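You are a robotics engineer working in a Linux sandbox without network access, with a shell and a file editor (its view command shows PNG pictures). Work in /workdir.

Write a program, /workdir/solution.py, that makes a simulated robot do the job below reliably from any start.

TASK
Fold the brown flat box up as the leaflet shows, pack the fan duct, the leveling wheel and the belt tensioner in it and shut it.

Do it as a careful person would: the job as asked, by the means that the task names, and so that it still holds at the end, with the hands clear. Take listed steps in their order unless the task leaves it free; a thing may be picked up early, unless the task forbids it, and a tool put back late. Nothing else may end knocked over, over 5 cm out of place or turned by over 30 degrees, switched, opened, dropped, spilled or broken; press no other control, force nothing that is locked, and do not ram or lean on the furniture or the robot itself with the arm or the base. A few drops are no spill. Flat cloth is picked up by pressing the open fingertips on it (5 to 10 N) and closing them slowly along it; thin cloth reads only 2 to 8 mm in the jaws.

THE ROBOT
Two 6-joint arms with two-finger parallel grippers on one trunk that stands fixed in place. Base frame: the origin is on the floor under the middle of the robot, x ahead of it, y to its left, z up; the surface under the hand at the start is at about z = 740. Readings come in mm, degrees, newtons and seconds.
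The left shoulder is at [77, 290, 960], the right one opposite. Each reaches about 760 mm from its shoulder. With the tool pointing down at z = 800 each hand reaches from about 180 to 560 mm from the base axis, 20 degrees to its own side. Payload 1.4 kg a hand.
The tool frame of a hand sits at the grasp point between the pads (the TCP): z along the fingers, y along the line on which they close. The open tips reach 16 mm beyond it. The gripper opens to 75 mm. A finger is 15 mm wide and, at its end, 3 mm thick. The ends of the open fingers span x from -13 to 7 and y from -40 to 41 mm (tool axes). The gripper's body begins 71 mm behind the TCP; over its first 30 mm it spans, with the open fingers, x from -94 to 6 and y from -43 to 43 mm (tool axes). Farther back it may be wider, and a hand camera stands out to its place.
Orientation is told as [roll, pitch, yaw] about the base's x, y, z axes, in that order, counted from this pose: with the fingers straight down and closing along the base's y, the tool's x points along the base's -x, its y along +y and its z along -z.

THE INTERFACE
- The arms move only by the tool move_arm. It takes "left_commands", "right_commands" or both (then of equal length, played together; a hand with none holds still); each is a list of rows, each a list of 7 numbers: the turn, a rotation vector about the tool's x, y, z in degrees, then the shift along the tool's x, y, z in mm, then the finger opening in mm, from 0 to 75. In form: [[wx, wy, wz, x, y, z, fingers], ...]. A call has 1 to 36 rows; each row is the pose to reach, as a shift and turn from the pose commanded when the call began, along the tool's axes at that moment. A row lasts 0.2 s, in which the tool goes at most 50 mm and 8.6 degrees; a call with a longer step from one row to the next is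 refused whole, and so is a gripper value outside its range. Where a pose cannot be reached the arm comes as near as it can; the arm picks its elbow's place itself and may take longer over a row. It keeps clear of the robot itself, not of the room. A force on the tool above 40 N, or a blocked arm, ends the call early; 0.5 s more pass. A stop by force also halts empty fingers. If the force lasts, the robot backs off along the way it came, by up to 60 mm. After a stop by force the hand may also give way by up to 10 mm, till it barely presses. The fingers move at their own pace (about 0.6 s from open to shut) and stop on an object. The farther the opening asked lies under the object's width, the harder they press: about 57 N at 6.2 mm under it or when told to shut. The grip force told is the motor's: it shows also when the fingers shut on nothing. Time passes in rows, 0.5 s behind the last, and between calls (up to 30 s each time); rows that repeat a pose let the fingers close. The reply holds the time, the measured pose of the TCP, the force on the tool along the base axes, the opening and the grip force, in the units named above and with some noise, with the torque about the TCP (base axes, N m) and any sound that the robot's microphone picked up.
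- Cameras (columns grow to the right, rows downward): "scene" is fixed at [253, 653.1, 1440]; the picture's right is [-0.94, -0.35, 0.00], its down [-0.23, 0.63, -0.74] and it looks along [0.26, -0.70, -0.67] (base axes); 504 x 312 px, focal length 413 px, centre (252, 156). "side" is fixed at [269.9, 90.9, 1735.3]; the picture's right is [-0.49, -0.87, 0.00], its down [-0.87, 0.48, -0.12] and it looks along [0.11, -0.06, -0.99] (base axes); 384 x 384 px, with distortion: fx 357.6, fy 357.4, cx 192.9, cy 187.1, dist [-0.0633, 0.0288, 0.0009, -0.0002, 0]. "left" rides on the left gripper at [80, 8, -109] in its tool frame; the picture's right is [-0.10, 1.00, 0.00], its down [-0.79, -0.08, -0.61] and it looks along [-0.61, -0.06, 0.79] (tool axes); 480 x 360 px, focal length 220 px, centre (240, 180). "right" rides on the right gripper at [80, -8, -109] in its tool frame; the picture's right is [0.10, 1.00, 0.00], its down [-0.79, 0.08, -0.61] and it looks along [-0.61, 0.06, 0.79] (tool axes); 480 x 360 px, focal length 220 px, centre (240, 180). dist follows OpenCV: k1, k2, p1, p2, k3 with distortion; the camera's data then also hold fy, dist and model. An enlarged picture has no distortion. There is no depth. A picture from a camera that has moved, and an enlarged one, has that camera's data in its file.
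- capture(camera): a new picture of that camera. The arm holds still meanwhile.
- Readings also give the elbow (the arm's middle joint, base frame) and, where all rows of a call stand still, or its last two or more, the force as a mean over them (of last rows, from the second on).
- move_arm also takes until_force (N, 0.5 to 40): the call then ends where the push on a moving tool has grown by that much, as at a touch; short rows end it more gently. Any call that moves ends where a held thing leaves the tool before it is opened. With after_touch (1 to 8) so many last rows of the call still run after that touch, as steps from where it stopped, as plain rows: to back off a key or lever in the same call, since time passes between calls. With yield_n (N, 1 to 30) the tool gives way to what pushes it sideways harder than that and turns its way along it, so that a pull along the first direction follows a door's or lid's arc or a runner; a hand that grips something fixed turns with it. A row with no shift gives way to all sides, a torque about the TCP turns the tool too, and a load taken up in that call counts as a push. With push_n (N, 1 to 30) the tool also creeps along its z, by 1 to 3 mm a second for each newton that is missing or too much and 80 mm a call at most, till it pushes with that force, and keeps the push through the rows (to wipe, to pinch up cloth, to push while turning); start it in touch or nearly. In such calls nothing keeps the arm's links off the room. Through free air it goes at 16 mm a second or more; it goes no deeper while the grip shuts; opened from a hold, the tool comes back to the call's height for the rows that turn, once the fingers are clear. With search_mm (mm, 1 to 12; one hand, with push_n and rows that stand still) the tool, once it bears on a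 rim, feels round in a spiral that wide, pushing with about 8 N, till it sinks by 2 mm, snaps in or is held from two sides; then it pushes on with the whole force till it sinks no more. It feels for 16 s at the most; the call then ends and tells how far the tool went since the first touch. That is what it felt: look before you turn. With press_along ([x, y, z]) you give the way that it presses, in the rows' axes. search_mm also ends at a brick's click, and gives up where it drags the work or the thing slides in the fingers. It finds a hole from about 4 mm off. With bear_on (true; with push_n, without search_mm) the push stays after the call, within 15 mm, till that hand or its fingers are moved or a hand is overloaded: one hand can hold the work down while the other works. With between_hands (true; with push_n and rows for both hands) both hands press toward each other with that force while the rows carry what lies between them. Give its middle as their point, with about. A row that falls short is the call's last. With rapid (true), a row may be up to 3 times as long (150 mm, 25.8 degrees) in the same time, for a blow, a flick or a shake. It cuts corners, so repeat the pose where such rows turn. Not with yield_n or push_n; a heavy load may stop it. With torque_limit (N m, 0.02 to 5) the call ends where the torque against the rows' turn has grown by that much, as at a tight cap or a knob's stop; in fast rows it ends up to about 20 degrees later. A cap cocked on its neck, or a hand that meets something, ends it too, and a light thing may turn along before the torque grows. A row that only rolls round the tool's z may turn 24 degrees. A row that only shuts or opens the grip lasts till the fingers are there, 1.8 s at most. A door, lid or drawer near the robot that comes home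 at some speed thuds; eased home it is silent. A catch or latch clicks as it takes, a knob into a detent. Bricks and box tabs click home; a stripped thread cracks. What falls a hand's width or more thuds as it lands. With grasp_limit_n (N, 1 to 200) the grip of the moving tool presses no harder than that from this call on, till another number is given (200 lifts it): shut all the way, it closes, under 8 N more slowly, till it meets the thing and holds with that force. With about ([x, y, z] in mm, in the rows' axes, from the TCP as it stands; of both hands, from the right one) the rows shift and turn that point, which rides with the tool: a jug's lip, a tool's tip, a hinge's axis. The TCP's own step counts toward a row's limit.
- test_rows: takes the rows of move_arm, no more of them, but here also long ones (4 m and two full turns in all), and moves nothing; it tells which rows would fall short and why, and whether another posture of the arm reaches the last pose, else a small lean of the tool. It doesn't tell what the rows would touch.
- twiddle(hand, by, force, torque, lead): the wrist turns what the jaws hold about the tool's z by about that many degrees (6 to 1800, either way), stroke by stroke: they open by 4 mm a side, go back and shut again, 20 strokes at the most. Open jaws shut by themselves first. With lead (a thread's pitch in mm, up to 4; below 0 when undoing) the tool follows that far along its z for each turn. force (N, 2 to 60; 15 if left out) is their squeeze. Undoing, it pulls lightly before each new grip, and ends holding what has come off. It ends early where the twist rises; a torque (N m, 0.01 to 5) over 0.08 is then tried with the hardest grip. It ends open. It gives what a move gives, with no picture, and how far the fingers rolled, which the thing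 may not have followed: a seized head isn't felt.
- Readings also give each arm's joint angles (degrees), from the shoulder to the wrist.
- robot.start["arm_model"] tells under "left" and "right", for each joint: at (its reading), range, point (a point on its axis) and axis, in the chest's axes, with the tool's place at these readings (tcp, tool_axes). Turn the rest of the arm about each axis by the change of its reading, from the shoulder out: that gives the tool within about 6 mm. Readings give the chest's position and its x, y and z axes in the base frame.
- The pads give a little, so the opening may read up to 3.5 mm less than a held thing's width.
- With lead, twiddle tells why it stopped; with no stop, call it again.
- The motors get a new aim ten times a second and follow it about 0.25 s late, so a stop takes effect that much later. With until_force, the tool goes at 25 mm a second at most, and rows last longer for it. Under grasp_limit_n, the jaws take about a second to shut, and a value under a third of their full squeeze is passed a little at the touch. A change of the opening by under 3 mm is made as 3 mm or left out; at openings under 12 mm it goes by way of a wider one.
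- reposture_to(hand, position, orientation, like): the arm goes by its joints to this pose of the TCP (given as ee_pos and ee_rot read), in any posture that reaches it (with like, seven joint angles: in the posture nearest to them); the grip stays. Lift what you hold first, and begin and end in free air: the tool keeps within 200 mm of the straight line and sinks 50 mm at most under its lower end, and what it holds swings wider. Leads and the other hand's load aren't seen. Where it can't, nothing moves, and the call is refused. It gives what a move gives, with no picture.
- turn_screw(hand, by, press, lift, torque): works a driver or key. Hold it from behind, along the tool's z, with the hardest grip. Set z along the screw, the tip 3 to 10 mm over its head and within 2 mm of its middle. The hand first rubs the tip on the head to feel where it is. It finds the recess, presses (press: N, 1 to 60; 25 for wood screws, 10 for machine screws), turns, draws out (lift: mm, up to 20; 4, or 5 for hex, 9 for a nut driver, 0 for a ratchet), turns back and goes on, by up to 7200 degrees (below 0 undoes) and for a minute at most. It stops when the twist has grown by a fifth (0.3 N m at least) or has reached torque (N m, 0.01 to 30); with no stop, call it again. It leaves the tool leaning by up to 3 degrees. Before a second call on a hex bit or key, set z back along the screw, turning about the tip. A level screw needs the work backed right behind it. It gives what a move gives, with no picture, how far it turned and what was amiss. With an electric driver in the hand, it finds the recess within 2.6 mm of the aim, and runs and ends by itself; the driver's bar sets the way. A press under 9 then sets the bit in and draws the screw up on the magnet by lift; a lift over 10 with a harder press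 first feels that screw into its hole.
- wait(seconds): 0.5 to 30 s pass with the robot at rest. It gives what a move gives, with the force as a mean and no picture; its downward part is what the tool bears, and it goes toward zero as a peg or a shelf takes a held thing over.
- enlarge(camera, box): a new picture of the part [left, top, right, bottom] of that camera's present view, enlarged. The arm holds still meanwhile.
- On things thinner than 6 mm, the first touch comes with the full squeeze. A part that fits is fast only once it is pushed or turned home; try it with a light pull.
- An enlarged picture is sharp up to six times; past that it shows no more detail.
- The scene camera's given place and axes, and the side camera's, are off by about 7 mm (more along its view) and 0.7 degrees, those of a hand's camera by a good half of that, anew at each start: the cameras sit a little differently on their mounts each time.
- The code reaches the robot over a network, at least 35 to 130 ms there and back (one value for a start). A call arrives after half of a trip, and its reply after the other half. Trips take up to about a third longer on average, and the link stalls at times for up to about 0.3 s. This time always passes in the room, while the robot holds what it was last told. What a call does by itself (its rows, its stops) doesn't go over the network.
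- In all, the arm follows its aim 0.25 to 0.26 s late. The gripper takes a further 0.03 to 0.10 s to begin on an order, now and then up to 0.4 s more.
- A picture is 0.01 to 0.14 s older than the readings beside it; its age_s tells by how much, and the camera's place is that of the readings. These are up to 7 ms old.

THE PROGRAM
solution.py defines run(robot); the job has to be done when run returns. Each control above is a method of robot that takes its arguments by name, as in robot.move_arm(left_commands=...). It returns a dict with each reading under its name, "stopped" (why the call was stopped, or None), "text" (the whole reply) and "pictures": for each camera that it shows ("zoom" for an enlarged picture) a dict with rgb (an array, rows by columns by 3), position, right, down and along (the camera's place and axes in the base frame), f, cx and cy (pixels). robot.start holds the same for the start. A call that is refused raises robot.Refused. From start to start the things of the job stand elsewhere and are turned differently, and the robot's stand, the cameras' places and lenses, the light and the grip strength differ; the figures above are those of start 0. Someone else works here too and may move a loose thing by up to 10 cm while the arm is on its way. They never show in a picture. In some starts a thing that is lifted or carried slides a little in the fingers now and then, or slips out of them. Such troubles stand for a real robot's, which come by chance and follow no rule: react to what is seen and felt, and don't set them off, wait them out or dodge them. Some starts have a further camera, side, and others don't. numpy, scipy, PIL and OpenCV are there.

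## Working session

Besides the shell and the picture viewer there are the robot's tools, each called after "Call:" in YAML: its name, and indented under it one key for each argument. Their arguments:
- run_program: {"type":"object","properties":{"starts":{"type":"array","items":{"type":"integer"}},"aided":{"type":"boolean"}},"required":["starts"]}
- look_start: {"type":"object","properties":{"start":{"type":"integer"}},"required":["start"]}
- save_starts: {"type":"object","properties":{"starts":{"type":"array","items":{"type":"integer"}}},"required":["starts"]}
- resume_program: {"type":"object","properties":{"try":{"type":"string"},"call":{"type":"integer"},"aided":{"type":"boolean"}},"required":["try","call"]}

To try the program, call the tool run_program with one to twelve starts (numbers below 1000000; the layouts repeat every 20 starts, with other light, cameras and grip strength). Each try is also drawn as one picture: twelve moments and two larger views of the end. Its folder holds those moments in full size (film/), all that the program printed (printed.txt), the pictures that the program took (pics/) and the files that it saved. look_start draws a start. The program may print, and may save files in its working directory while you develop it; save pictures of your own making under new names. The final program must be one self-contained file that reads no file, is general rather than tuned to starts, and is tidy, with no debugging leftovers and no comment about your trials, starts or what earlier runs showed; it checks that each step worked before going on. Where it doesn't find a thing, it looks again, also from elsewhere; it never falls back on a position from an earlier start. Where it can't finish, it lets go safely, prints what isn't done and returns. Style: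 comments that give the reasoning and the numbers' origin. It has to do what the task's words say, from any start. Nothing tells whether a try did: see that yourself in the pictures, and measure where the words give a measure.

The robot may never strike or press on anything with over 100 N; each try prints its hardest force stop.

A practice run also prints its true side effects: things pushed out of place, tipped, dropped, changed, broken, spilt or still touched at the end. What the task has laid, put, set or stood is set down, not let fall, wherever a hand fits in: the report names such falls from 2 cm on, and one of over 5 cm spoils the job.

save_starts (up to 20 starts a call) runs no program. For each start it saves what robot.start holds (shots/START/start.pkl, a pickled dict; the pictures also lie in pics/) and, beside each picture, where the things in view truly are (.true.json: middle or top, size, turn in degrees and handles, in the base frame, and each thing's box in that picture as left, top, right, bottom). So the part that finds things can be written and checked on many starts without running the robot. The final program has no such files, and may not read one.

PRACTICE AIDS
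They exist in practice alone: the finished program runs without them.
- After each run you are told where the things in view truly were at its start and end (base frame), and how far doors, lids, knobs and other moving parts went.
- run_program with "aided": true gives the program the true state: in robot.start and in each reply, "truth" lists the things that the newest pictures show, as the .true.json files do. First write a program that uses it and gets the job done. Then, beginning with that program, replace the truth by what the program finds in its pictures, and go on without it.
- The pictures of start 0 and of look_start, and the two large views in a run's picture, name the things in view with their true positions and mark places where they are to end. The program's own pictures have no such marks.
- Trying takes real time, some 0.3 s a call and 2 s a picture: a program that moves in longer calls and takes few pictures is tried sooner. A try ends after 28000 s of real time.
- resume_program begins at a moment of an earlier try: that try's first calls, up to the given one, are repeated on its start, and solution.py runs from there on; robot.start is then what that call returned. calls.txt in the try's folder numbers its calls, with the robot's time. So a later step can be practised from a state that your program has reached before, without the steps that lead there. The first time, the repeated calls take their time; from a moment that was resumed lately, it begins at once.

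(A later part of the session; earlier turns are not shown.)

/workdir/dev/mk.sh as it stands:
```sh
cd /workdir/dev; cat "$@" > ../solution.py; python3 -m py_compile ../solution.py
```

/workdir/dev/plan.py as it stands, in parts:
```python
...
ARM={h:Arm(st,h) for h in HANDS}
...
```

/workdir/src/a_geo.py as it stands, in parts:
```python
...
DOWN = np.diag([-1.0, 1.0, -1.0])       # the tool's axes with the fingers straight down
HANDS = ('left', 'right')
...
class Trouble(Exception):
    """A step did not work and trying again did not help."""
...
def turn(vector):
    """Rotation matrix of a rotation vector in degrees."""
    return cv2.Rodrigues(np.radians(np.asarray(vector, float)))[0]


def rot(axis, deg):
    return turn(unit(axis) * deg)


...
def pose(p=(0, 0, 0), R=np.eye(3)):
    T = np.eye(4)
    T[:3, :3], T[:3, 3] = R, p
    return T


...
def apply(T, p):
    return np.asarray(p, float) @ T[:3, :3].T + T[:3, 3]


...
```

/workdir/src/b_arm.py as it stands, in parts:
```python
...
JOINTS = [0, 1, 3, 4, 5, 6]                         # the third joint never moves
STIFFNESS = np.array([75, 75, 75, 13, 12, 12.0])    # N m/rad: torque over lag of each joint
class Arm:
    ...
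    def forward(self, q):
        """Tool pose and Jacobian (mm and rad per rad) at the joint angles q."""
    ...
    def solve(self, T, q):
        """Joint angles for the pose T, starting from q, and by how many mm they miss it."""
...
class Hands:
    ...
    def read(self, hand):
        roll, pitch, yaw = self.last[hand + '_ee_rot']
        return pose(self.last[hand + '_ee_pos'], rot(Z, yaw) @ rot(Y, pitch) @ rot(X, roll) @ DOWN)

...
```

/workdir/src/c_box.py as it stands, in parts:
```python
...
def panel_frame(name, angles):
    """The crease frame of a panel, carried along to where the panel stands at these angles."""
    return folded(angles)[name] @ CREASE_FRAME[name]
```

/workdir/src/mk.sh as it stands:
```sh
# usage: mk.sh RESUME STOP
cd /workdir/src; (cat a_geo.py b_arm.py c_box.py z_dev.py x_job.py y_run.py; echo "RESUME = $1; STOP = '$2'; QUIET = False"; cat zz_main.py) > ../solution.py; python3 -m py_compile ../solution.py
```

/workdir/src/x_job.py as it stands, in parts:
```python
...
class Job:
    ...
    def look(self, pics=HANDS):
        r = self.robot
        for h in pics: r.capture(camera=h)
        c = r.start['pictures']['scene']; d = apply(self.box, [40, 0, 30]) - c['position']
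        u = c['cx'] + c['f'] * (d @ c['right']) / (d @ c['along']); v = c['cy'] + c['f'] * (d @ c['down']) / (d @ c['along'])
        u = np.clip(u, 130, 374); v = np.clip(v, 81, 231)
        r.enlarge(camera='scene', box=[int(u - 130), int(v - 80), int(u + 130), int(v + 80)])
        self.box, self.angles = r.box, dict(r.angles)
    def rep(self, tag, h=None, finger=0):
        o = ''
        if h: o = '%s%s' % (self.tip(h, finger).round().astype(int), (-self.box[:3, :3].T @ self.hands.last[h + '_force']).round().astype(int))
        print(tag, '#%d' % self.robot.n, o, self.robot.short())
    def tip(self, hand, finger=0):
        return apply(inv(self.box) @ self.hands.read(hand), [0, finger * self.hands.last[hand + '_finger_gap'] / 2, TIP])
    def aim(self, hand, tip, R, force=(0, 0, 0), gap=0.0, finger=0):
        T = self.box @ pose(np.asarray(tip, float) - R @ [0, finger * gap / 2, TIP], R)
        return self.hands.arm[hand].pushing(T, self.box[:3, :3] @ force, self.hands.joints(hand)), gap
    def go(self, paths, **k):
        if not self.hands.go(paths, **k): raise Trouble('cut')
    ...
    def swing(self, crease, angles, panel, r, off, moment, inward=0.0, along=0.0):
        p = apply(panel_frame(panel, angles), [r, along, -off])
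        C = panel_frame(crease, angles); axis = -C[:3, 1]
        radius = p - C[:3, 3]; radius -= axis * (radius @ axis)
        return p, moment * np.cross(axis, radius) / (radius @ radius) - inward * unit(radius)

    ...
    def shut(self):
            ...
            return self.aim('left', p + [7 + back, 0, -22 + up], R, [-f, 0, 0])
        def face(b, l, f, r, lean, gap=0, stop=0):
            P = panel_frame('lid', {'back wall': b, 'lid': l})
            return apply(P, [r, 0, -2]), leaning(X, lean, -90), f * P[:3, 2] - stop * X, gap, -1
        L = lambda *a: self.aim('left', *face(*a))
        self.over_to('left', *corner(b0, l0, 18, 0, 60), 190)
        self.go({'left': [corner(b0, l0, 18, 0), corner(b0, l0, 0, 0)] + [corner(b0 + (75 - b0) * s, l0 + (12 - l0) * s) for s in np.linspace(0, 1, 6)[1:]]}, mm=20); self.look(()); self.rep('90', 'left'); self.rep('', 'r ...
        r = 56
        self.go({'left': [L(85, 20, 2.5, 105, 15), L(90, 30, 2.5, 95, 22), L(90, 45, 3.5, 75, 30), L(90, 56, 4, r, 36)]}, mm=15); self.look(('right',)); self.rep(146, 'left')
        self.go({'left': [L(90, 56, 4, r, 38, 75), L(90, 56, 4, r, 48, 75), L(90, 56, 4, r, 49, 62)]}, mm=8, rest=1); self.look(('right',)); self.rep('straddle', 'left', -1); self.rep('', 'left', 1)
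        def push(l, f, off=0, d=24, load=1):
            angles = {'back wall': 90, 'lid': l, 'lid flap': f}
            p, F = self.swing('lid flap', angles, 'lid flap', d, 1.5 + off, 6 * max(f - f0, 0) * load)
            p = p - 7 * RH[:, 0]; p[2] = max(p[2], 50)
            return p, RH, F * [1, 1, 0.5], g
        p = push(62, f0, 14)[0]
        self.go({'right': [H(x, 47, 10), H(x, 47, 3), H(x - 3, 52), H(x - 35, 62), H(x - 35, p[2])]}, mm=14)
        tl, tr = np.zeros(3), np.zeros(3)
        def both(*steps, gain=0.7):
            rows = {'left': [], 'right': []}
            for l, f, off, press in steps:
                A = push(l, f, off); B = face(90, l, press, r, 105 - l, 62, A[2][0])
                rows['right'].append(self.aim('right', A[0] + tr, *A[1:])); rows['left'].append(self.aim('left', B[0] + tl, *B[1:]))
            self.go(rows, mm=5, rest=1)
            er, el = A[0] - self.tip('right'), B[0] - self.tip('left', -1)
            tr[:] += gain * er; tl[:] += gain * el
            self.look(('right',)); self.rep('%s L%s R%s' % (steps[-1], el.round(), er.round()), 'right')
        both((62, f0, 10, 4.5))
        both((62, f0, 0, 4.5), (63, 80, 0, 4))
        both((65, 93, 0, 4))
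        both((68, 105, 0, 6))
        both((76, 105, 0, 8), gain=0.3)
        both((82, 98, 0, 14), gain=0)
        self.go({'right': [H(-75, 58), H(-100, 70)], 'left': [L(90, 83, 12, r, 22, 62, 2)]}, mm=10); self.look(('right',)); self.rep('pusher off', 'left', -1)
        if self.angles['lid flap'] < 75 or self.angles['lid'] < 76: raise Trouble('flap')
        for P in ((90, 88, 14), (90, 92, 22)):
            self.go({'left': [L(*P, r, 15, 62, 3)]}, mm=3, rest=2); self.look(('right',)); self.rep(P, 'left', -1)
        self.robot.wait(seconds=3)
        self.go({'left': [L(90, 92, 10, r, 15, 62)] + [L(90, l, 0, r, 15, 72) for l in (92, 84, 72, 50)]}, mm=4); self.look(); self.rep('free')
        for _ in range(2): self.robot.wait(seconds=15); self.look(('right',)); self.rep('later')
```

Call:
resume_program:
  try: "035_start0"
  call: 216
  aided: true

```text
start 0: the program ran to its end; ended at 376 s after 42 calls; force stops 1, the hardest at 40 N; side effects: spares box lid is still touched; picture: runs/044_start0/film.png
truly, at the start (base frame, mm): brown flat box middle [347.0, 92.0, 741.0], turned -83.0 degrees; fan duct middle [334.0, -163.0, 753.0], turned -74.0 degrees; brown flat box inside top [349.0, 92.0, 743.0], turned -83.0 degrees; leveling wheel middle [412.0, -148.0, 753.0], turned -80.0 degrees; belt tensioner middle [491.0, -134.0, 753.0], turned -88.0 degrees; spares tray middle [412.0, -148.0, 744.0], turned -80.0 degrees; brown flat box left side middle [335.0, 195.0, 741.0], turned to 0.0 degrees (shut 90.0, open 0.0); brown flat box front wall middle [260.0, 82.0, 741.0], turned to -0.0 degrees (shut 90.0, open 0.0); brown flat box left front ear middle [245.0, 184.0, 741.0], turned to -0.0 degrees (shut 90.0, open 0.0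); brown flat box wall top middle [235.0, 79.0, 741.0], turned to -0.0 degrees (shut 90.0, open 0.0); brown flat box inner wall middle [211.0, 76.0, 741.0], turned to 0.0 degrees (shut 90.0, open 0.0); brown flat box left back ear middle [422.0, 205.0, 741.0], turned to 0.0 degrees (shut 90.0, open 0.0); brown flat box back wall middle [435.0, 103.0, 741.0], turned to -0.0 degrees (shut 90.0, open 0.0); brown flat box right side middle [360.0, -10.0, 741.0], turned to 0.0 degrees (shut 90.0, open 0.0); brown flat box right front ear middle [270.0, -21.0, 741.0], turned to -0.0 degrees (shut 90.0, open 0.0); brown flat box right back ear middle [447.0, 1.0, 741.0], turned to 0.0 degrees (shut 90.0, open 0.0)
truly, at the end (base frame, mm): brown flat box middle [393.0, 112.0, 741.0], turned 20.0 degrees; fan duct middle [334.0, -163.0, 753.0], turned -74.0 degrees; brown flat box inside top [392.0, 114.0, 743.0], turned 20.0 degrees; leveling wheel middle [412.0, -148.0, 753.0], turned -80.0 degrees; belt tensioner middle [491.0, -134.0, 753.0], turned -88.0 degrees; brown flat box wall top middle [415.0, 53.0, 785.0], turned to 84.9 degrees (shut 90.0, open 0.0); brown flat box lid flap middle [417.0, 47.0, 788.0], turned to 41.4 degrees (shut 90.0, open 0.0); brown flat box lid middle [391.0, 117.0, 791.0], turned to 83.9 degrees (shut 90.0, open 0.0); brown flat box inner wall middle [413.0, 56.0, 764.0], turned to 94.1 degrees (shut 90.0, open 0.0); brown flat box front wall middle [416.0, 50.0, 763.0], turned to 89.3 degrees (shut 90.0, open 0.0); brown flat box back wall middle [369.0, 175.0, 763.0], turned to 89.8 degrees (shut 90.0, open 0.0); brown flat box right back ear middle [424.0, 192.0, 762.0], turned to 89.5 degrees (shut 90.0, open 0.0); brown flat box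 right lid wing middle [465.0, 140.0, 776.0], turned to 89.2 degrees (shut 90.0, open 0.0); brown flat box left back ear middle [317.0, 152.0, 763.0], turned to 89.5 degrees (shut 90.0, open 0.0); brown flat box left lid wing middle [320.0, 87.0, 776.0], turned to 91.1 degrees (shut 90.0, open 0.0); brown flat box right side middle [469.0, 141.0, 763.0], turned to 90.9 degrees (shut 90.0, open 0.0)
truly, parts that move: brown flat box left side turns from 90 (shut) to 0 (open) degrees: 0 at the start, 0 to 88.8 on the way, 88.8 at the end; brown flat box front wall turns from 90 (shut) to 0 (open) degrees: -0 at the start, -0 to 89.7 on the way, 89.3 at the end; brown flat box left front ear turns from 90 (shut) to 0 (open) degrees: -0 at the start, -0 to 89.5 on the way, 89.5 at the end; brown flat box wall top turns from 90 (shut) to 0 (open) degrees: -0 at the start, -0 to 85 on the way, 84.9 at the end; brown flat box inner wall turns from 90 (shut) to 0 (open) degrees: 0 at the start, 0 to 94.1 on the way, 94.1 at the end; brown flat box left back ear turns from 90 (shut) to 0 (open) degrees: 0 at the start, 0 to 107.2 on the way, 89.5 at the end; brown flat box back wall turns from 90 (shut) to 0 (open) degrees: -0 at the start, -0 to 91.4 on the way, 89.8 at the end; brown flat box right side turns from 90 (shut) to 0 (open) degrees: 0 at the start, 0 to 90.9 on the way, 90.9 at the end
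== fork call 216 t 332.7
== shut call 222 t 338.7
front [ 1.  1. -2.] #225 [-93  -1  34][1 0 0] box 380 150 109 t0 LF 65 LW 91 RW 89
pushed [ 1. -1. -1.] #228 [-74   7  33][ 0 -2  0] box 381 155 112 t0 LF 65 LW 91 RW 89
pressed #231 [-64   2  47][  1  -1 -19] box 381 156 112 t0 LF 65 LW 91 RW 89
90 #235 [ 85   1 146][-1 -3  1] box 381 156 112 t1 BW 78 LID 7 LF 67 LW 91 RW 89
 #235 [-64   2  47][  1  -2 -20] box 381 156 112 t1 BW 78 LID 7 LF 67 LW 91 RW 89
146 #238 [15 -1 81][ 0 -2 -4] box 381 156 112 t0 BW 91 LID 55 LF 67 LW 91 RW 89
straddle #241 [ 14  -3 102][ -5   1 -11] box 381 156 112 t0 BW 91 LID 63 LF 76 LW 91 RW 89
 #241 [50 -3 52][ -5   1 -11] box 381 156 112 t0 BW 91 LID 63 LF 76 LW 91 RW 89
(62, 65.1, 10, 4.5) L[ 11.   2. -21.] R[ 0.  1. -3.] #245 [-74  -1  96][0 3 0] box 381 156 112 t0 BW 91 LID 81 LF 58 LW 91 RW 89
(63, 80, 0, 4) L[  9.   2. -21.] R[-10.  -5.   3.] #248 [-54   5  76][0 4 0] box 381 155 112 t0 BW 91 LID 83 LF 48 LW 91 RW 89
(65, 93, 0, 4) L[ 11.   3. -22.] R[-16.  -6.  -5.] #251 [-42   5  76][ 0 -3  0] box 382 152 112 t0 BW 91 LID 84 LF 40 LW 91 RW 89
(68, 105, 0, 6) L[ 17.   3. -25.] R[-22.  -6. -11.] #254 [-24   6  74][ 0 -5  0] box 387 141 111 t0 BW 91 LID 85 LF 37 LW 91 RW 89
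(76, 105, 0, 8) L[ 21.   3. -29.] R[-11.  -1. -13.] #257 [-32  -1  63][ 0 -2 -2] box 392 125 110 t0 BW 91 LID 85 LF 31 LW 91 RW 89
  move cut short: stopped in row 7 (left hand): the force on the tool passed its limit at 40 N (the readings are from after the stop); the commanded pose is now the measured one
TROUBLE cut box 392 112 110 t0 BW 90 LID 84 LF 40 LW 91 RW 89
```

```bash
cd /workdir/src; python3 - <<'E'
s=open('x_job.py').read()
s=s.replace("L(85, 20, 2.5, 105, 15), L(90, 30, 2.5, 95, 22), L(90, 45, 3.5, 75, 30), L(90, 56, 4, r, 36)]","L(85, 20, 2.5, 105, 12, 20), L(90, 30, 2.5, 90, 16, 50), L(90, 43, 3.5, 70, 20, 75), L(90, 53, 4, r, 24, 75)]")
s=s.replace("[L(90, 56, 4, r, 38, 75), L(90, 56, 4, r, 48, 75), L(90, 56, 4, r, 49, 62)]}, mm=8, rest=1)","[L(90, 53, 4, r, 50, 75), L(90, 53, 4, r, 52, 62)]}, mm=8, rest=1)")
s=s.replace("self.rep(146, 'left')","self.rep(143, 'left', -1)")
s=s.replace("            tr[:] += gain * er; tl[:] += gain * el\n","            tr[:] += gain * er; tl[:] += gain * el\n            if np.linalg.norm(el) > 18: self.look(); raise Trouble('left off %s' % el)\n")
open('x_job.py','w').write(s)
E
sh mk.sh "('044_start0','shut')" end
```

```text
(no output)
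```

Call:
resume_program:
  try: "044_start0"
  call: 222
  aided: true

```text
start 0: the program ran to its end; ended at 427 s after 58 calls; force stops 0; side effects: spares box lid is still touched; picture: runs/045_start0/film.png
truly, at the start (base frame, mm): brown flat box middle [347.0, 92.0, 741.0], turned -83.0 degrees; fan duct middle [334.0, -163.0, 753.0], turned -74.0 degrees; brown flat box inside top [349.0, 92.0, 743.0], turned -83.0 degrees; leveling wheel middle [412.0, -148.0, 753.0], turned -80.0 degrees; belt tensioner middle [491.0, -134.0, 753.0], turned -88.0 degrees; spares tray middle [412.0, -148.0, 744.0], turned -80.0 degrees; brown flat box left side middle [335.0, 195.0, 741.0], turned to 0.0 degrees (shut 90.0, open 0.0); brown flat box front wall middle [260.0, 82.0, 741.0], turned to -0.0 degrees (shut 90.0, open 0.0); brown flat box left front ear middle [245.0, 184.0, 741.0], turned to -0.0 degrees (shut 90.0, open 0.0); brown flat box wall top middle [235.0, 79.0, 741.0], turned to -0.0 degrees (shut 90.0, open 0.0); brown flat box inner wall middle [211.0, 76.0, 741.0], turned to 0.0 degrees (shut 90.0, open 0.0); brown flat box left back ear middle [422.0, 205.0, 741.0], turned to 0.0 degrees (shut 90.0, open 0.0); brown flat box back wall middle [435.0, 103.0, 741.0], turned to -0.0 degrees (shut 90.0, open 0.0); brown flat box right side middle [360.0, -10.0, 741.0], turned to 0.0 degrees (shut 90.0, open 0.0); brown flat box right front ear middle [270.0, -21.0, 741.0], turned to -0.0 degrees (shut 90.0, open 0.0); brown flat box right back ear middle [447.0, 1.0, 741.0], turned to 0.0 degrees (shut 90.0, open 0.0)
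truly, at the end (base frame, mm): brown flat box middle [425.0, 38.0, 741.0], turned 17.0 degrees; fan duct middle [334.0, -163.0, 753.0], turned -74.0 degrees; leveling wheel middle [412.0, -148.0, 753.0], turned -80.0 degrees; belt tensioner middle [491.0, -134.0, 753.0], turned -88.0 degrees; brown flat box wall top middle [444.0, -23.0, 785.0], turned to 85.1 degrees (shut 90.0, open 0.0); brown flat box lid middle [416.0, 68.0, 825.0], turned to 61.6 degrees (shut 90.0, open 0.0); brown flat box front wall middle [445.0, -26.0, 763.0], turned to 89.3 degrees (shut 90.0, open 0.0); brown flat box inner wall middle [442.0, -19.0, 764.0], turned to 93.9 degrees (shut 90.0, open 0.0); brown flat box back wall middle [404.0, 106.0, 763.0], turned to 75.9 degrees (shut 90.0, open 0.0); brown flat box lid flap middle [433.0, 12.0, 855.0], turned to 83.9 degrees (shut 90.0, open 0.0); brown flat box right back ear middle [461.0, 115.0, 763.0], turned to 88.8 degrees (shut 90.0, open 0.0); brown flat box left back ear middle [351.0, 82.0, 763.0], turned to 88.5 degrees (shut 90.0, open 0.0); brown flat box right lid wing middle [493.0, 78.0, 815.0], turned to 89.2 degrees (shut 90.0, open 0.0); brown flat box left lid wing middle [346.0, 33.0, 815.0], turned to 90.3 degrees (shut 90.0, open 0.0); brown flat box left side middle [347.0, 14.0, 763.0], turned to 89.6 degrees (shut 90.0, open 0.0); brown flat box right side middle [503.0, 61.0, 763.0], turned to 90.8 degrees (shut 90.0, open 0.0)
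truly, parts that move: brown flat box left side turns from 90 (shut) to 0 (open) degrees: 0 at the start, 0 to 89.7 on the way, 89.6 at the end; brown flat box front wall turns from 90 (shut) to 0 (open) degrees: -0 at the start, -0 to 90.4 on the way, 89.3 at the end; brown flat box left front ear turns from 90 (shut) to 0 (open) degrees: -0 at the start, -0 to 89.5 on the way, 89.5 at the end; brown flat box wall top turns from 90 (shut) to 0 (open) degrees: -0 at the start, -0 to 85.1 on the way, 85.1 at the end; brown flat box inner wall turns from 90 (shut) to 0 (open) degrees: 0 at the start, 0 to 94.1 on the way, 93.9 at the end; brown flat box left back ear turns from 90 (shut) to 0 (open) degrees: 0 at the start, 0 to 90.1 on the way, 88.5 at the end; brown flat box back wall turns from 90 (shut) to 0 (open) degrees: -0 at the start, -0 to 90.6 on the way, 75.9 at the end; brown flat box right side turns from 90 (shut) to 0 (open) degrees: 0 at the start, 0 to 90.9 on the way, 90.8 at the end
== shut call 222 t 338.7
front [ 1.  2. -2.] #225 [-93  -2  34][ 1 -2  0] box 380 150 109 t0 LF 65 LW 91 RW 89
pushed [ 0. -1.  0.] #228 [-74   8  32][ 1 -2 -1] box 381 156 112 t0 LF 65 LW 91 RW 89
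pressed #231 [-63   3  47][  1  -1 -20] box 381 156 112 t0 LF 65 LW 91 RW 89
90 #235 [ 86   1 146][-2 -2  1] box 381 156 112 t0 BW 78 LID 7 LF 67 LW 91 RW 89
 #235 [-63   3  47][  1  -2 -20] box 381 156 112 t0 BW 78 LID 7 LF 67 LW 91 RW 89
143 #238 [14 -1 86][-1  0 -4] box 381 156 112 t0 BW 91 LID 52 LF 67 LW 91 RW 89
straddle #241 [28  2 74][-5  0 -4] box 381 156 112 t0 BW 91 LID 51 LF 67 LW 91 RW 89
 #241 [68  2 27][-5  0 -4] box 381 156 112 t0 BW 91 LID 51 LF 67 LW 91 RW 89
(62, 65.1, 10, 4.5) L[ 0. -1.  1.] R[ 4. -1.  0.] #245 [-68   0  93][ 1 -1  0] box 385 147 111 t0 BW 91 LID 54 LF 68 LW 91 RW 89
(63, 80, 0, 4) L[ 4. -2. -2.] R[-4.  2.  2.] #248 [-46   1  77][ 3  0 -1] box 391 134 113 t0 BW 91 LID 52 LF 98 LW 91 RW 89
(65, 93, 0, 4) L[ 6. -3. -6.] R[-14.  -3.  -1.] #251 [-31   2  72][ 2 -1 -1] box 396 118 114 t0 BW 91 LID 50 LF 123 LW 91 RW 89
(68, 105, 0, 6) L[ 12.  -1. -10.] R[-19.  -3.  -9.] #254 [-17   3  72][ 3 -1  0] box 405 98 113 t0 BW 91 LID 51 LF 148 LW 91 RW 89
(76, 105, 0, 8) L[14.  2. -9.] R[-11.  -3.  -3.] #257 [-29   3  53][ 2 -1  1] box 414 81 109 t0 BW 91 LID 62 LF 141 LW 91 RW 89
(82, 98, 0, 14) L[15.  1. -9.] R[-8. -4. -0.] #260 [-35   3  50][-2  4  1] box 421 63 105 t0 BW 91 LID 68 LF 146 LW 91 RW 89
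pusher off #263 [17 -1 46][ 0 -1 -4] box 422 49 108 t0 BW 87 LID 93 LF 86 LW 91 RW 89
(90, 88, 14) #266 [12  0 43][ -4   0 -11] box 422 49 108 t0 BW 91 LID 92 LF 89 LW 91 RW 89
(90, 92, 22) #269 [12  1 41][ -3   1 -20] box 422 49 108 t0 BW 91 LID 92 LF 88 LW 91 RW 89
free #274  box 425 38 107 t0 BW 76 LID 62 LF 84 LW 91 RW 89
later #277  box 425 38 107 t0 BW 76 LID 62 LF 84 LW 90 RW 89
later #280  box 425 38 107 t0 BW 76 LID 62 LF 84 LW 90 RW 89
== end call 280 t 394.9
```

```bash
cd /workdir; cat > dev/lag.py <<'E'
import sys
exec(open('/workdir/dev/plan.py').read())
run,ckn=sys.argv[1],sys.argv[2]
ck=pickle.load(open('runs/%s/ck_%s.pkl'%(run,ckn),'rb')); L=pickle.load(open('runs/%s/log.pkl'%run,'rb'))
cmd=dict(ck['command']); box=ck['box']
def read(r,h):
    a=r[h+'_ee_rot']; return pose(r[h+'_ee_pos'],rot(Z,a[2])@rot(Y,a[1])@rot(X,a[0])@DOWN)
for e in L:
    if e['n']<=ck['n'] or e['call']!='move_arm': continue
    r=e['reply']; out='%d'%e['n']
    for h in HANDS:
        c=e['kw'].get(h+'_commands')
        if c: cmd[h]=cmd[h]@pose(c[-1][3:6],turn(c[-1][:3]))
        if r['stopped']: cmd[h]=read(r,h)
        q=np.array(r[h+'_joint angles'])[JOINTS]; a=ARM[h]
        qm,_=a.solve(read(r,h),q); qc,_=a.solve(cmd[h],q); J=a.forward(qm)[1]
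        tau=np.radians(qc-qm)*STIFFNESS; w=np.linalg.solve(J.T*np.r_[[1e-3]*3,1,1,1],tau)
        B=box[:3,:3].T
        out+=' | %s lag %s model %s read %s tq %s'%(h[0],(B@(apply(cmd[h],[0,0,16])-apply(read(r,h),[0,0,16]))).round(),(B@w[:3]).round(1),(-B@r[h+'_force']).round(1),(B@r[h+'_ft_torque']*1000).round())
    print(out)
E
python3 dev/lag.py 045_start0 shut | cut -c1-220
```

```text
223 | l lag [-2. -1.  3.] model [-1.  -0.1  2.1] read [0.5 0.8 0.5] tq [-25. -12. -50.] | r lag [-1.  2.  2.] model [-1.   3.7 -0.5] read [-0.3  1.4 -0.4] tq [ -0. -32. -10.]
224 | l lag [-2. -1.  3.] model [-1.  -0.8  2.2] read [-0.7  1.2 -0.6] tq [-38. -19. -10.] | r lag [ 1.  1. -1.] model [ 0.  -0.5 -0.4] read [ 0.3 -0.5 -1.4] tq [-9. 35. 20.]
225 | l lag [-2. -1.  3.] model [-1.  -0.8  2.2] read [0.1 0.2 1. ] tq [  3. -22.  20.] | r lag [ 1.  2. -2.] model [ 0.3 -1.8 -0.9] read [ 1.2 -1.8 -0.4] tq [-3. -9. 30.]
226 | l lag [-2. -1.  3.] model [-1.  -0.8  2.2] read [-1.   0.1  1. ] tq [-26. -44. -10.] | r lag [ 1. -0. -2.] model [ 1.1 -4.8 -1. ] read [ 1.3 -2.1 -0.7] tq [  9.  -3. -10.]
229 | l lag [-2. -1.  3.] model [-0.9 -0.5  2. ] read [-0.2  0.5 -0.7] tq [ 9. -3.  0.] | r lag [-41.  47. -94.] model [  0.5   3.1 -18.9] read [  1.3  -1.1 -20.5] tq [-115.  156. -100.]
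232 | l lag [-2. -0.  2.] model [-0.9 -0.2  1.7] read [0.  0.  0.9] tq [-19.   7. -20.] | r lag [-41.  47. -94.] model [  0.8   0.9 -19. ] read [  1.3  -1.  -20.3] tq [-116.  124.  -60.]
233 | l lag [ 1. -0.  1.] model [ 0.9 -1.6  0.8] read [ 0.1  2.  -1.5] tq [ 44. -26.  50.] | r lag [-41.  47. -94.] model [  0.7   2.2 -18.9] read [  1.9  -0.7 -19.4] tq [-148.   93.  -30.]
234 | l lag [-5. -4.  1.] model [-1.   0.9 -0.5] read [-2.4 -2.3  1. ] tq [-47.  16. -50.] | r lag [-41.  47. -94.] model [  1.    1.3 -18.7] read [  1.   -2.  -19.9] tq [-81. 134. -50.]
236 | l lag [ 6.  2. -7.] model [ 0.1 -0.6 -3.2] read [-0.7 -0.1 -3.8] tq [ 13.  38. -10.] | r lag [-41.  47. -94.] model [  1.5  -0.4 -18.4] read [  1.1  -1.5 -20. ] tq [-126.   96.   20.]
239 | l lag [-5. -0. -1.] model [-5.  -1.7 -3.8] read [-4.8 -0.2 -3.8] tq [ -11. -123.  -70.] | r lag [-41.  47. -94.] model [  1.5  -0.4 -18.4] read [  1.   -1.7 -20.1] tq [-78.  80. -40.]
242 | l lag [-2.  0. -2.] model [-2.8 -2.4 -2.5] read [-1.7 -0.5 -1.5] tq [  3. -22. -10.] | r lag [-1. -1.  3.] model [-0.2  1.7  1.6] read [-0.1 -2.   1.8] tq [-13. -69. -10.]
243 | l lag [ 3.  2. -6.] model [-2.6  1.  -0.3] read [-3.1 -0.  -2.2] tq [-68. 171.   0.] | r lag [ 4. -0.  0.] model [ 1.6  0.6 -0.3] read [ 1.2 -1.1 -0.5] tq [-17. -79. -10.]
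246 | l lag [-1. -1. -3.] model [-2.7  0.1 -1.1] read [-3.5 -3.7 -2.1] tq [-106.  153.  -60.] | r lag [9. 7. 1.] model [ 1.8  0.1 -0.5] read [ 2.9  0.3 -0.8] tq [  6. -13. -80.]
249 | l lag [-4. -6. -0.] model [-4.7  0.9 -1.1] read [-4.1 -1.4 -1.9] tq [ 36. 136. -40.] | r lag [11.  8.  4.] model [ 1.5  1.6 -0.1] read [ 2.5 -1.  -1.1] tq [ -19.   38. -100.]
252 | l lag [-3. -8. -3.] model [-5.  -3.1 -3. ] read [-3.7 -1.9 -2.5] tq [ -5. 139. -40.] | r lag [11.  9.  4.] model [ 2.  -2.1 -0.1] read [ 2.6 -0.7  0.2] tq [   7.   19. -110.]
255 | l lag [  4.  -5. -12.] model [-4.2 -2.6 -5.4] read [-4.5 -4.3 -6.4] tq [ -71.  225. -110.] | r lag [8. 5. 7.] model [0.6 5.3 0.7] read [ 2.  -1.1  0.6] tq [ 57.  12. -80.]
258 | l lag [ 22.   3. -35.] model [ -4.1  -0.8 -11.7] read [ -4.   -1.6 -12.4] tq [ -6. 383. -50.] | r lag [-1. -0.  6.] model [-1.1 12.   1.7] read [-1.9  4.1  1. ] tq [ 257.   39. -150.]
261 | l lag [ 19.   9. -20.] model [-1.1 -1.8 -5.2] read [-0.2 -0.6 -4.5] tq [ 39. 113. -10.] | r lag [-1. -2.  5.] model [0.4 6.  1.6] read [-1.1 -5.2 -0.9] tq [-25.  51.  30.]
264 | l lag [ 11.  12. -27.] model [ -4.2   0.6 -10.8] read [ -4.5   0.2 -11.2] tq [-48. 291.  10.] | r lag [-1. -1.  5.] model [0.3 5.1 1.6] read [-0.1 -0.7  1.1] tq [ -3.  -9. -20.]
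267 | l lag [ 37.  23. -51.] model [ -5.2  -1.1 -19.5] read [ -3.3   1.2 -20.4] tq [-48. 535.  40.] | r lag [-1. -1.  4.] model [0.4 5.5 1.5] read [0.3 0.1 0.2] tq [-19.   7. -20.]
271 | l lag [ 0. -1.  1.] model [1.2 1.9 0.5] read [1.2 1.1 0. ] tq [ -9.  35. -10.] | r lag [-1. -1.  4.] model [0.7 7.2 1.3] read [-0.2  1.6  0.4] tq [-16.  16.   0.]
```

```bash
cd /workdir/src; python3 - <<'E'
s=open('x_job.py').read()
i=s.index("        r = 56\n")
j=s.index("        if self.angles['lid flap'] < 75 or")
s=s[:i]+'''        r = 56; box = self.box
        def look(tag, *a):
            self.look(('right',)); self.box = box; self.rep(tag, *a)
        self.go({'left': [L(85, 20, 2, 105, 12, 20), L(90, 30, 2, 90, 16, 50), L(90, 43, 2.5, 70, 20, 75), L(90, 53, 3, r, 24, 75)]}, mm=15); look(143, 'left', -1)
        self.go({'left': [L(90, 53, 3, r, 48, 75), L(90, 53, 3, r, 48, 68)]}, mm=8, rest=1); look('straddle', 'left', -1); self.rep('', 'left', 1)
        def push(l, f, off=0, d=25):
            angles = {'back wall': 90, 'lid': l, 'lid flap': f}
            p, F = self.swing('lid flap', angles, 'lid flap', d, 1.5 + off, 1.8 * max(f - f0, 0))
            p = p - 7 * RH[:, 0]; p[2] = max(p[2], 50)
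            return p, RH, F * [1, 1, 0.5], g
        p = push(66, f0, 14)[0]
        self.go({'right': [H(x, 47, 10), H(x, 47, 3), H(x - 3, 52), H(x - 35, 62), H(x - 35, p[2])]}, mm=14)
        tl, tr = np.zeros(3), np.array([x + 63, 0, 0.])
        def both(*steps, gain=0.7):
            rows = {'left': [], 'right': []}
            for l, f, off, press in steps:
                A = push(l, f, off); B = face(90, l, press, r, 102 - l, 68, 0.4 * A[2][0])
                rows['right'].append(self.aim('right', A[0] + tr, *A[1:])); rows['left'].append(self.aim('left', B[0] + tl, *B[1:]))
            self.go(rows, mm=5, rest=1)
            er, el = A[0] - self.tip('right'), B[0] - self.tip('left', -1)
            tr[:] += gain * er; tl[:] += gain * el * [0.3, 1, 1]
            look('%s L%s R%s' % (steps[-1], el.round(), er.round()), 'right')
            if np.linalg.norm(el) > 18: self.look(); raise Trouble('left off %s' % el)
        both((66, f0, 10, 3))
        both((66, f0, 0, 3), (66, 82, 0, 3))
        both((67, 95, 0, 3))
        both((69, 106, 0, 4))
        both((77, 104, 0, 5), gain=0.3)
        both((83, 96, 0, 8), gain=0)
        self.go({'right': [H(-75, 58), H(-100, 70)], 'left': [L(90, 83, 6, r, 20, 68, 1)]}, mm=10); self.look(('right',)); self.rep('pusher off', 'left', -1)
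'''+s[j:]
s=s.replace("((90, 88, 14), (90, 92, 22))","((90, 88, 8), (90, 92, 14))").replace("L(*P, r, 15, 62, 3)","L(*P, r, 15, 68, 1)").replace("[L(90, 92, 10, r, 15, 62)] + [L(90, l, 0, r, 15, 72) for l in (92, 84, 72, 50)]","[L(90, 92, 7, r, 15, 68)] + [L(90, l, 0, r, 15, 75) for l in (92, 84, 72, 50)]")
open('x_job.py','w').write(s)
E
sh mk.sh "('044_start0','shut')" end
```

```text
(no output)
```

Call:
resume_program:
  try: "044_start0"
  call: 222
  aided: true

```text
start 0: the program ran to its end; ended at 375 s after 41 calls; force stops 0; side effects: spares box lid is still touched; picture: runs/046_start0/film.png
truly, at the start (base frame, mm): brown flat box middle [347.0, 92.0, 741.0], turned -83.0 degrees; fan duct middle [334.0, -163.0, 753.0], turned -74.0 degrees; brown flat box inside top [349.0, 92.0, 743.0], turned -83.0 degrees; leveling wheel middle [412.0, -148.0, 753.0], turned -80.0 degrees; belt tensioner middle [491.0, -134.0, 753.0], turned -88.0 degrees; spares tray middle [412.0, -148.0, 744.0], turned -80.0 degrees; brown flat box left side middle [335.0, 195.0, 741.0], turned to 0.0 degrees (shut 90.0, open 0.0); brown flat box front wall middle [260.0, 82.0, 741.0], turned to -0.0 degrees (shut 90.0, open 0.0); brown flat box left front ear middle [245.0, 184.0, 741.0], turned to -0.0 degrees (shut 90.0, open 0.0); brown flat box wall top middle [235.0, 79.0, 741.0], turned to -0.0 degrees (shut 90.0, open 0.0); brown flat box inner wall middle [211.0, 76.0, 741.0], turned to 0.0 degrees (shut 90.0, open 0.0); brown flat box left back ear middle [422.0, 205.0, 741.0], turned to 0.0 degrees (shut 90.0, open 0.0); brown flat box back wall middle [435.0, 103.0, 741.0], turned to -0.0 degrees (shut 90.0, open 0.0); brown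 flat box right side middle [360.0, -10.0, 741.0], turned to 0.0 degrees (shut 90.0, open 0.0); brown flat box right front ear middle [270.0, -21.0, 741.0], turned to -0.0 degrees (shut 90.0, open 0.0); brown flat box right back ear middle [447.0, 1.0, 741.0], turned to 0.0 degrees (shut 90.0, open 0.0)
truly, at the end (base frame, mm): brown flat box middle [382.0, 157.0, 741.0], turned 24.0 degrees; fan duct middle [334.0, -163.0, 753.0], turned -74.0 degrees; brown flat box inside top [381.0, 158.0, 743.0], turned 24.0 degrees; leveling wheel middle [412.0, -148.0, 753.0], turned -80.0 degrees; belt tensioner middle [491.0, -134.0, 753.0], turned -88.0 degrees; brown flat box lid middle [379.0, 163.0, 802.0], turned to 72.5 degrees (shut 90.0, open 0.0); brown flat box back wall middle [355.0, 217.0, 763.0], turned to 90.6 degrees (shut 90.0, open 0.0); brown flat box lid flap middle [405.0, 105.0, 804.0], turned to 90.6 degrees (shut 90.0, open 0.0); brown flat box wall top middle [408.0, 98.0, 785.0], turned to 85.2 degrees (shut 90.0, open 0.0); brown flat box front wall middle [409.0, 95.0, 763.0], turned to 89.3 degrees (shut 90.0, open 0.0); brown flat box inner wall middle [406.0, 102.0, 764.0], turned to 93.8 degrees (shut 90.0, open 0.0); brown flat box right back ear middle [408.0, 237.0, 762.0], turned to 90.0 degrees (shut 90.0, open 0.0); brown flat box left back ear middle [304.0, 191.0, 763.0], turned to 90.0 degrees (shut 90.0, open 0.0); brown flat box right lid wing middle [452.0, 188.0, 788.0], turned to 89.2 degrees (shut 90.0, open 0.0); brown flat box left lid wing middle [312.0, 125.0, 788.0], turned to 91.2 degrees (shut 90.0, open 0.0); brown flat box right side middle [456.0, 189.0, 763.0], turned to 90.9 degrees (shut 90.0, open 0.0)
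truly, parts that move: brown flat box left side turns from 90 (shut) to 0 (open) degrees: 0 at the start, 0 to 88.9 on the way, 88.9 at the end; brown flat box front wall turns from 90 (shut) to 0 (open) degrees: -0 at the start, -0 to 90.1 on the way, 89.3 at the end; brown flat box left front ear turns from 90 (shut) to 0 (open) degrees: -0 at the start, -0 to -0 on the way, -0 at the end; brown flat box wall top turns from 90 (shut) to 0 (open) degrees: -0 at the start, -0 to 85.2 on the way, 85.2 at the end; brown flat box inner wall turns from 90 (shut) to 0 (open) degrees: 0 at the start, 0 to 94.1 on the way, 93.8 at the end; brown flat box left back ear turns from 90 (shut) to 0 (open) degrees: 0 at the start, 0 to 90.1 on the way, 90 at the end; brown flat box back wall turns from 90 (shut) to 0 (open) degrees: -0 at the start, -0 to 90.6 on the way, 90.6 at the end; brown flat box right side turns from 90 (shut) to 0 (open) degrees: 0 at the start, 0 to 90.9 on the way, 90.9 at the end
== shut call 222 t 338.7
front [ 1.  2. -2.] #225 [-93  -2  34][ 1 -1  0] box 380 150 109 t0 LF 65 LW 91 RW 89
pushed [ 0. -2. -0.] #228 [-74   8  32][ 1 -2 -1] box 381 156 112 t0 LF 65 LW 91 RW 89
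pressed #231 [-63   3  47][  1  -1 -20] box 381 156 112 t0 LF 65 LW 91 RW 89
90 #235 [ 86   1 146][-3 -2  1] box 381 156 112 t0 BW 78 LID 7 LF 67 LW 91 RW 89
 #235 [-63   3  47][  2  -3 -20] box 381 156 112 t0 BW 78 LID 7 LF 67 LW 91 RW 89
143 #238 [16 -1 86][ 0 -1 -3] box 381 156 112 t0 BW 91 LID 51 LF 67 LW 91 RW 89
straddle #241 [23  2 80][-2  1 -2] box 381 156 112 t0 BW 91 LID 50 LF 67 LW 91 RW 89
 #241 [68  2 29][-2  1 -2] box 381 156 112 t0 BW 91 LID 50 LF 67 LW 91 RW 89
(66, 65.1, 10, 3) L[ 1. -0. -0.] R[-2. -0. -2.] #245 [-76   0  85][ 0 -3  0] box 381 156 112 t0 BW 91 LID 64 LF 67 LW 91 RW 89
(66, 82, 0, 3) L[ 1. -0.  1.] R[ 0.  2. -1.] #248 [-67  -2  72][ 2 -3  0] box 381 158 113 t0 BW 90 LID 66 LF 81 LW 91 RW 89
(67, 95, 0, 3) L[-1. -1.  2.] R[-2.  0. -1.] #251 [-60   0  67][ 3 -6 -2] box 380 160 114 t0 BW 90 LID 69 LF 90 LW 91 RW 89
(69, 106, 0, 4) L[-3. -1.  4.] R[-3.  0. -3.] #254 [-55   0  63][ 3 -1 -1] box 378 162 114 t0 BW 88 LID 74 LF 90 LW 91 RW 89
(77, 104, 0, 5) L[-2. -1. -3.] R[-2.  0. -2.] #257 [-58   0  52][ 1  1 -1] box 378 162 114 t0 BW 91 LID 72 LF 94 LW 91 RW 89
(83, 96, 0, 8) L[-3. -1. -7.] R[-4. -0. -2.] #260 [-59   0  52][ 0  1 -2] box 378 162 114 t0 BW 91 LID 72 LF 93 LW 91 RW 89
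pusher off #263 [ 7  1 62][-4  0 -9] box 382 157 114 t0 BW 91 LID 72 LF 91 LW 91 RW 89
TROUBLE flap box 382 157 114 t0 BW 91 LID 72 LF 91 LW 91 RW 89
```

```bash
cd /workdir/src; python3 - <<'E'
s=open('x_job.py').read()
i=s.index("        self.go({'left': [L(90, 53, 3, r, 48, 75), L(90, 53, 3, r, 48, 68)]}")
j=s.index("        self.go({'right': [H(-75, 58), H(-100, 70)], 'left'")
s=s[:i]+'''        self.go({'left': [L(90, 53, 2.5, r, 48, 75), L(90, 53, 2.5, r, 48, 65)]}, mm=8, rest=1); look('straddle', 'left', -1); self.rep('', 'left', 1)
        nose = lambda X_, z, F=0: (np.array([X_, 0, z]) - 7 * RH[:, 0], RH, [F, 0, 0], g)
        start = apply(panel_frame('lid flap', {'back wall': 90, 'lid': 62, 'lid flap': f0}), [27, 0, -11])
        self.go({'right': [H(x, 47, 10), H(x, 47, 3), H(x - 3, 52), H(x - 35, 62), H(x - 35, start[2])]}, mm=14)
        tl, tr, shift = np.zeros(3), np.array([x + 63, 0, 0.]), np.zeros(3); ref = []
        def both(*steps, gain=0.7):
            rows = {'left': [], 'right': []}
            for X_, z, F, l, press in steps:
                A = nose(X_, z, F); B = face(90, l, press, r, 102 - l, 65, 0.8 * F)
                rows['right'].append(self.aim('right', A[0] + tr + shift, *A[1:])); rows['left'].append(self.aim('left', B[0] + tl, *B[1:]))
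            self.go(rows, mm=5, rest=1)
            er, el = A[0] + shift - self.tip('right'), B[0] - self.tip('left', -1)
            ref.append(self.tip('left', 1)[0]); shift[0] = ref[-1] - ref[0]
            tr[:] += gain * er; tl[:] += gain * el * [0, 1, 1]
            look('%s L%s R%s shift %.1f' % (np.round(steps[-1]), el.round(), er.round(), shift[0]), 'right')
            if np.linalg.norm(el) > 18: self.look(); raise Trouble('left off %s' % el)
        both((start[0], start[2], 0, 62, 2))
        both((start[0] + 5, start[2] - 8, 0, 62, 2), (-60, 80, 2, 62, 1.5))
        both((-53, 72, 3, 63, 1.5))
        both((-53, 70, 3, 64, 1.5))
        both((-53, 54, 2.5, 76, 3), gain=0.3)
        both((-54, 53, 1.5, 84, 6), gain=0)
'''+s[j:]
s=s.replace("L(90, 83, 6, r, 20, 68, 1)","L(90, 84, 6, r, 20, 65, 1)").replace("15, 68, 1)","15, 65, 1)")
open('x_job.py','w').write(s)
E
sh mk.sh "('044_start0','shut')" end
```

```text
(no output)
```

Call:
resume_program:
  try: "044_start0"
  call: 222
  aided: true

```text
start 0: the program ran to its end; ended at 376 s after 41 calls; force stops 0; side effects: spares box lid is still touched; spares box flap is still touched; picture: runs/047_start0/film.png
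truly, at the start (base frame, mm): brown flat box middle [347.0, 92.0, 741.0], turned -83.0 degrees; fan duct middle [334.0, -163.0, 753.0], turned -74.0 degrees; brown flat box inside top [349.0, 92.0, 743.0], turned -83.0 degrees; leveling wheel middle [412.0, -148.0, 753.0], turned -80.0 degrees; belt tensioner middle [491.0, -134.0, 753.0], turned -88.0 degrees; spares tray middle [412.0, -148.0, 744.0], turned -80.0 degrees; brown flat box left side middle [335.0, 195.0, 741.0], turned to 0.0 degrees (shut 90.0, open 0.0); brown flat box front wall middle [260.0, 82.0, 741.0], turned to -0.0 degrees (shut 90.0, open 0.0); brown flat box left front ear middle [245.0, 184.0, 741.0], turned to -0.0 degrees (shut 90.0, open 0.0); brown flat box wall top middle [235.0, 79.0, 741.0], turned to -0.0 degrees (shut 90.0, open 0.0); brown flat box inner wall middle [211.0, 76.0, 741.0], turned to 0.0 degrees (shut 90.0, open 0.0); brown flat box left back ear middle [422.0, 205.0, 741.0], turned to 0.0 degrees (shut 90.0, open 0.0); brown flat box back wall middle [435.0, 103.0, 741.0], turned to -0.0 degrees (shut 90.0, open 0.0); brown flat box right side middle [360.0, -10.0, 741.0], turned to 0.0 degrees (shut 90.0, open 0.0); brown flat box right front ear middle [270.0, -21.0, 741.0], turned to -0.0 degrees (shut 90.0, open 0.0); brown flat box right back ear middle [447.0, 1.0, 741.0], turned to 0.0 degrees (shut 90.0, open 0.0)
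truly, at the end (base frame, mm): brown flat box middle [387.0, 133.0, 741.0], turned 22.0 degrees; fan duct middle [334.0, -163.0, 753.0], turned -74.0 degrees; brown flat box inside top [386.0, 135.0, 743.0], turned 22.0 degrees; leveling wheel middle [412.0, -148.0, 753.0], turned -80.0 degrees; belt tensioner middle [491.0, -134.0, 753.0], turned -88.0 degrees; brown flat box lid flap middle [409.0, 80.0, 819.0], turned to 56.4 degrees (shut 90.0, open 0.0); brown flat box wall top middle [411.0, 75.0, 785.0], turned to 85.2 degrees (shut 90.0, open 0.0); brown flat box back wall middle [361.0, 197.0, 763.0], turned to 84.4 degrees (shut 90.0, open 0.0); brown flat box lid middle [382.0, 146.0, 807.0], turned to 74.2 degrees (shut 90.0, open 0.0); brown flat box front wall middle [412.0, 71.0, 763.0], turned to 89.3 degrees (shut 90.0, open 0.0); brown flat box inner wall middle [409.0, 78.0, 764.0], turned to 93.8 degrees (shut 90.0, open 0.0); brown flat box right back ear middle [416.0, 214.0, 762.0], turned to 89.2 degrees (shut 90.0, open 0.0); brown flat box left back ear middle [310.0, 171.0, 763.0], turned to 89.0 degrees (shut 90.0, open 0.0); brown flat box right lid wing middle [457.0, 167.0, 793.0], turned to 89.2 degrees (shut 90.0, open 0.0); brown flat box left lid wing middle [314.0, 109.0, 793.0], turned to 90.8 degrees (shut 90.0, open 0.0); brown flat box right side middle [462.0, 164.0, 763.0], turned to 90.9 degrees (shut 90.0, open 0.0)
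truly, parts that move: brown flat box left side turns from 90 (shut) to 0 (open) degrees: 0 at the start, 0 to 88.9 on the way, 88.9 at the end; brown flat box front wall turns from 90 (shut) to 0 (open) degrees: -0 at the start, -0 to 89.7 on the way, 89.3 at the end; brown flat box left front ear turns from 90 (shut) to 0 (open) degrees: -0 at the start, -0 to -0 on the way, -0 at the end; brown flat box wall top turns from 90 (shut) to 0 (open) degrees: -0 at the start, -0 to 85.2 on the way, 85.2 at the end; brown flat box inner wall turns from 90 (shut) to 0 (open) degrees: 0 at the start, 0 to 94.1 on the way, 93.8 at the end; brown flat box left back ear turns from 90 (shut) to 0 (open) degrees: 0 at the start, 0 to 90.3 on the way, 89 at the end; brown flat box back wall turns from 90 (shut) to 0 (open) degrees: -0 at the start, -0 to 90.6 on the way, 84.4 at the end; brown flat box right side turns from 90 (shut) to 0 (open) degrees: 0 at the start, 0 to 90.9 on the way, 90.9 at the end
== shut call 222 t 338.7
front [ 1.  2. -2.] #225 [-93  -2  34][ 1 -1  0] box 380 150 109 t0 LF 65 LW 91 RW 89
pushed [ 0. -1. -0.] #228 [-74   8  32][ 1 -1  0] box 381 156 112 t0 LF 65 LW 91 RW 89
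pressed #231 [-63   2  47][  1  -2 -20] box 381 156 112 t0 LF 65 LW 91 RW 89
90 #235 [ 86   1 146][-2 -4  1] box 381 156 112 t0 BW 78 LID 7 LF 67 LW 91 RW 89
 #235 [-63   2  47][  1  -2 -20] box 381 156 112 t0 BW 78 LID 7 LF 67 LW 91 RW 89
143 #238 [16 -1 86][ 1 -1 -5] box 381 156 112 t0 BW 91 LID 52 LF 67 LW 91 RW 89
straddle #241 [25  2 79][-3 -1 -2] box 381 156 112 t0 BW 91 LID 50 LF 67 LW 91 RW 89
 #241 [69  2 30][-3 -1 -2] box 381 156 112 t0 BW 91 LID 50 LF 67 LW 91 RW 89
[-70.  95.   0.  62.   2.] L[ 1. -1. -2.] R[-1. -1. -1.] shift 0.0 #245 [-75   1  92][ 1 -2 -1] box 383 152 112 t0 BW 91 LID 55 LF 68 LW 91 RW 89
[-60.  80.   2.  62.   2.] L[ 2. -1. -2.] R[-3.  2. -2.] shift -1.1 #248 [-63  -2  78][ 2  1 -1] box 384 151 112 t0 BW 91 LID 55 LF 88 LW 91 RW 89
[-53.  72.   3.  63.   2.] L[ 2. -1. -3.] R[-4.  2. -4.] shift -2.0 #251 [-56  -2  72][2 1 0] box 384 151 112 t0 BW 91 LID 55 LF 102 LW 91 RW 89
[-53.  70.   3.  64.   2.] L[ 4. -1. -2.] R[-4.  2. -0.] shift -3.0 #254 [-57  -2  67][1 2 0] box 384 150 112 t0 BW 91 LID 58 LF 104 LW 91 RW 89
[-53.  54.   2.  76.   3.] L[ 6. -1. -8.] R[ 0. -0. -4.] shift -3.9 #257 [-62   0  54][ 2  2 -1] box 385 146 111 t0 BW 91 LID 63 LF 106 LW 91 RW 89
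[-54.  53.   2.  84.   6.] L[  7.  -1. -14.] R[ 0.  0. -5.] shift -1.9 #260 [-64   0  54][ 0  4 -2] box 385 145 111 t0 BW 91 LID 64 LF 106 LW 91 RW 89
pusher off #263 [24 -1 63][ 0  0 -6] box 387 133 112 t0 BW 84 LID 74 LF 56 LW 91 RW 89
TROUBLE flap box 387 133 112 t0 BW 84 LID 74 LF 56 LW 91 RW 89
```

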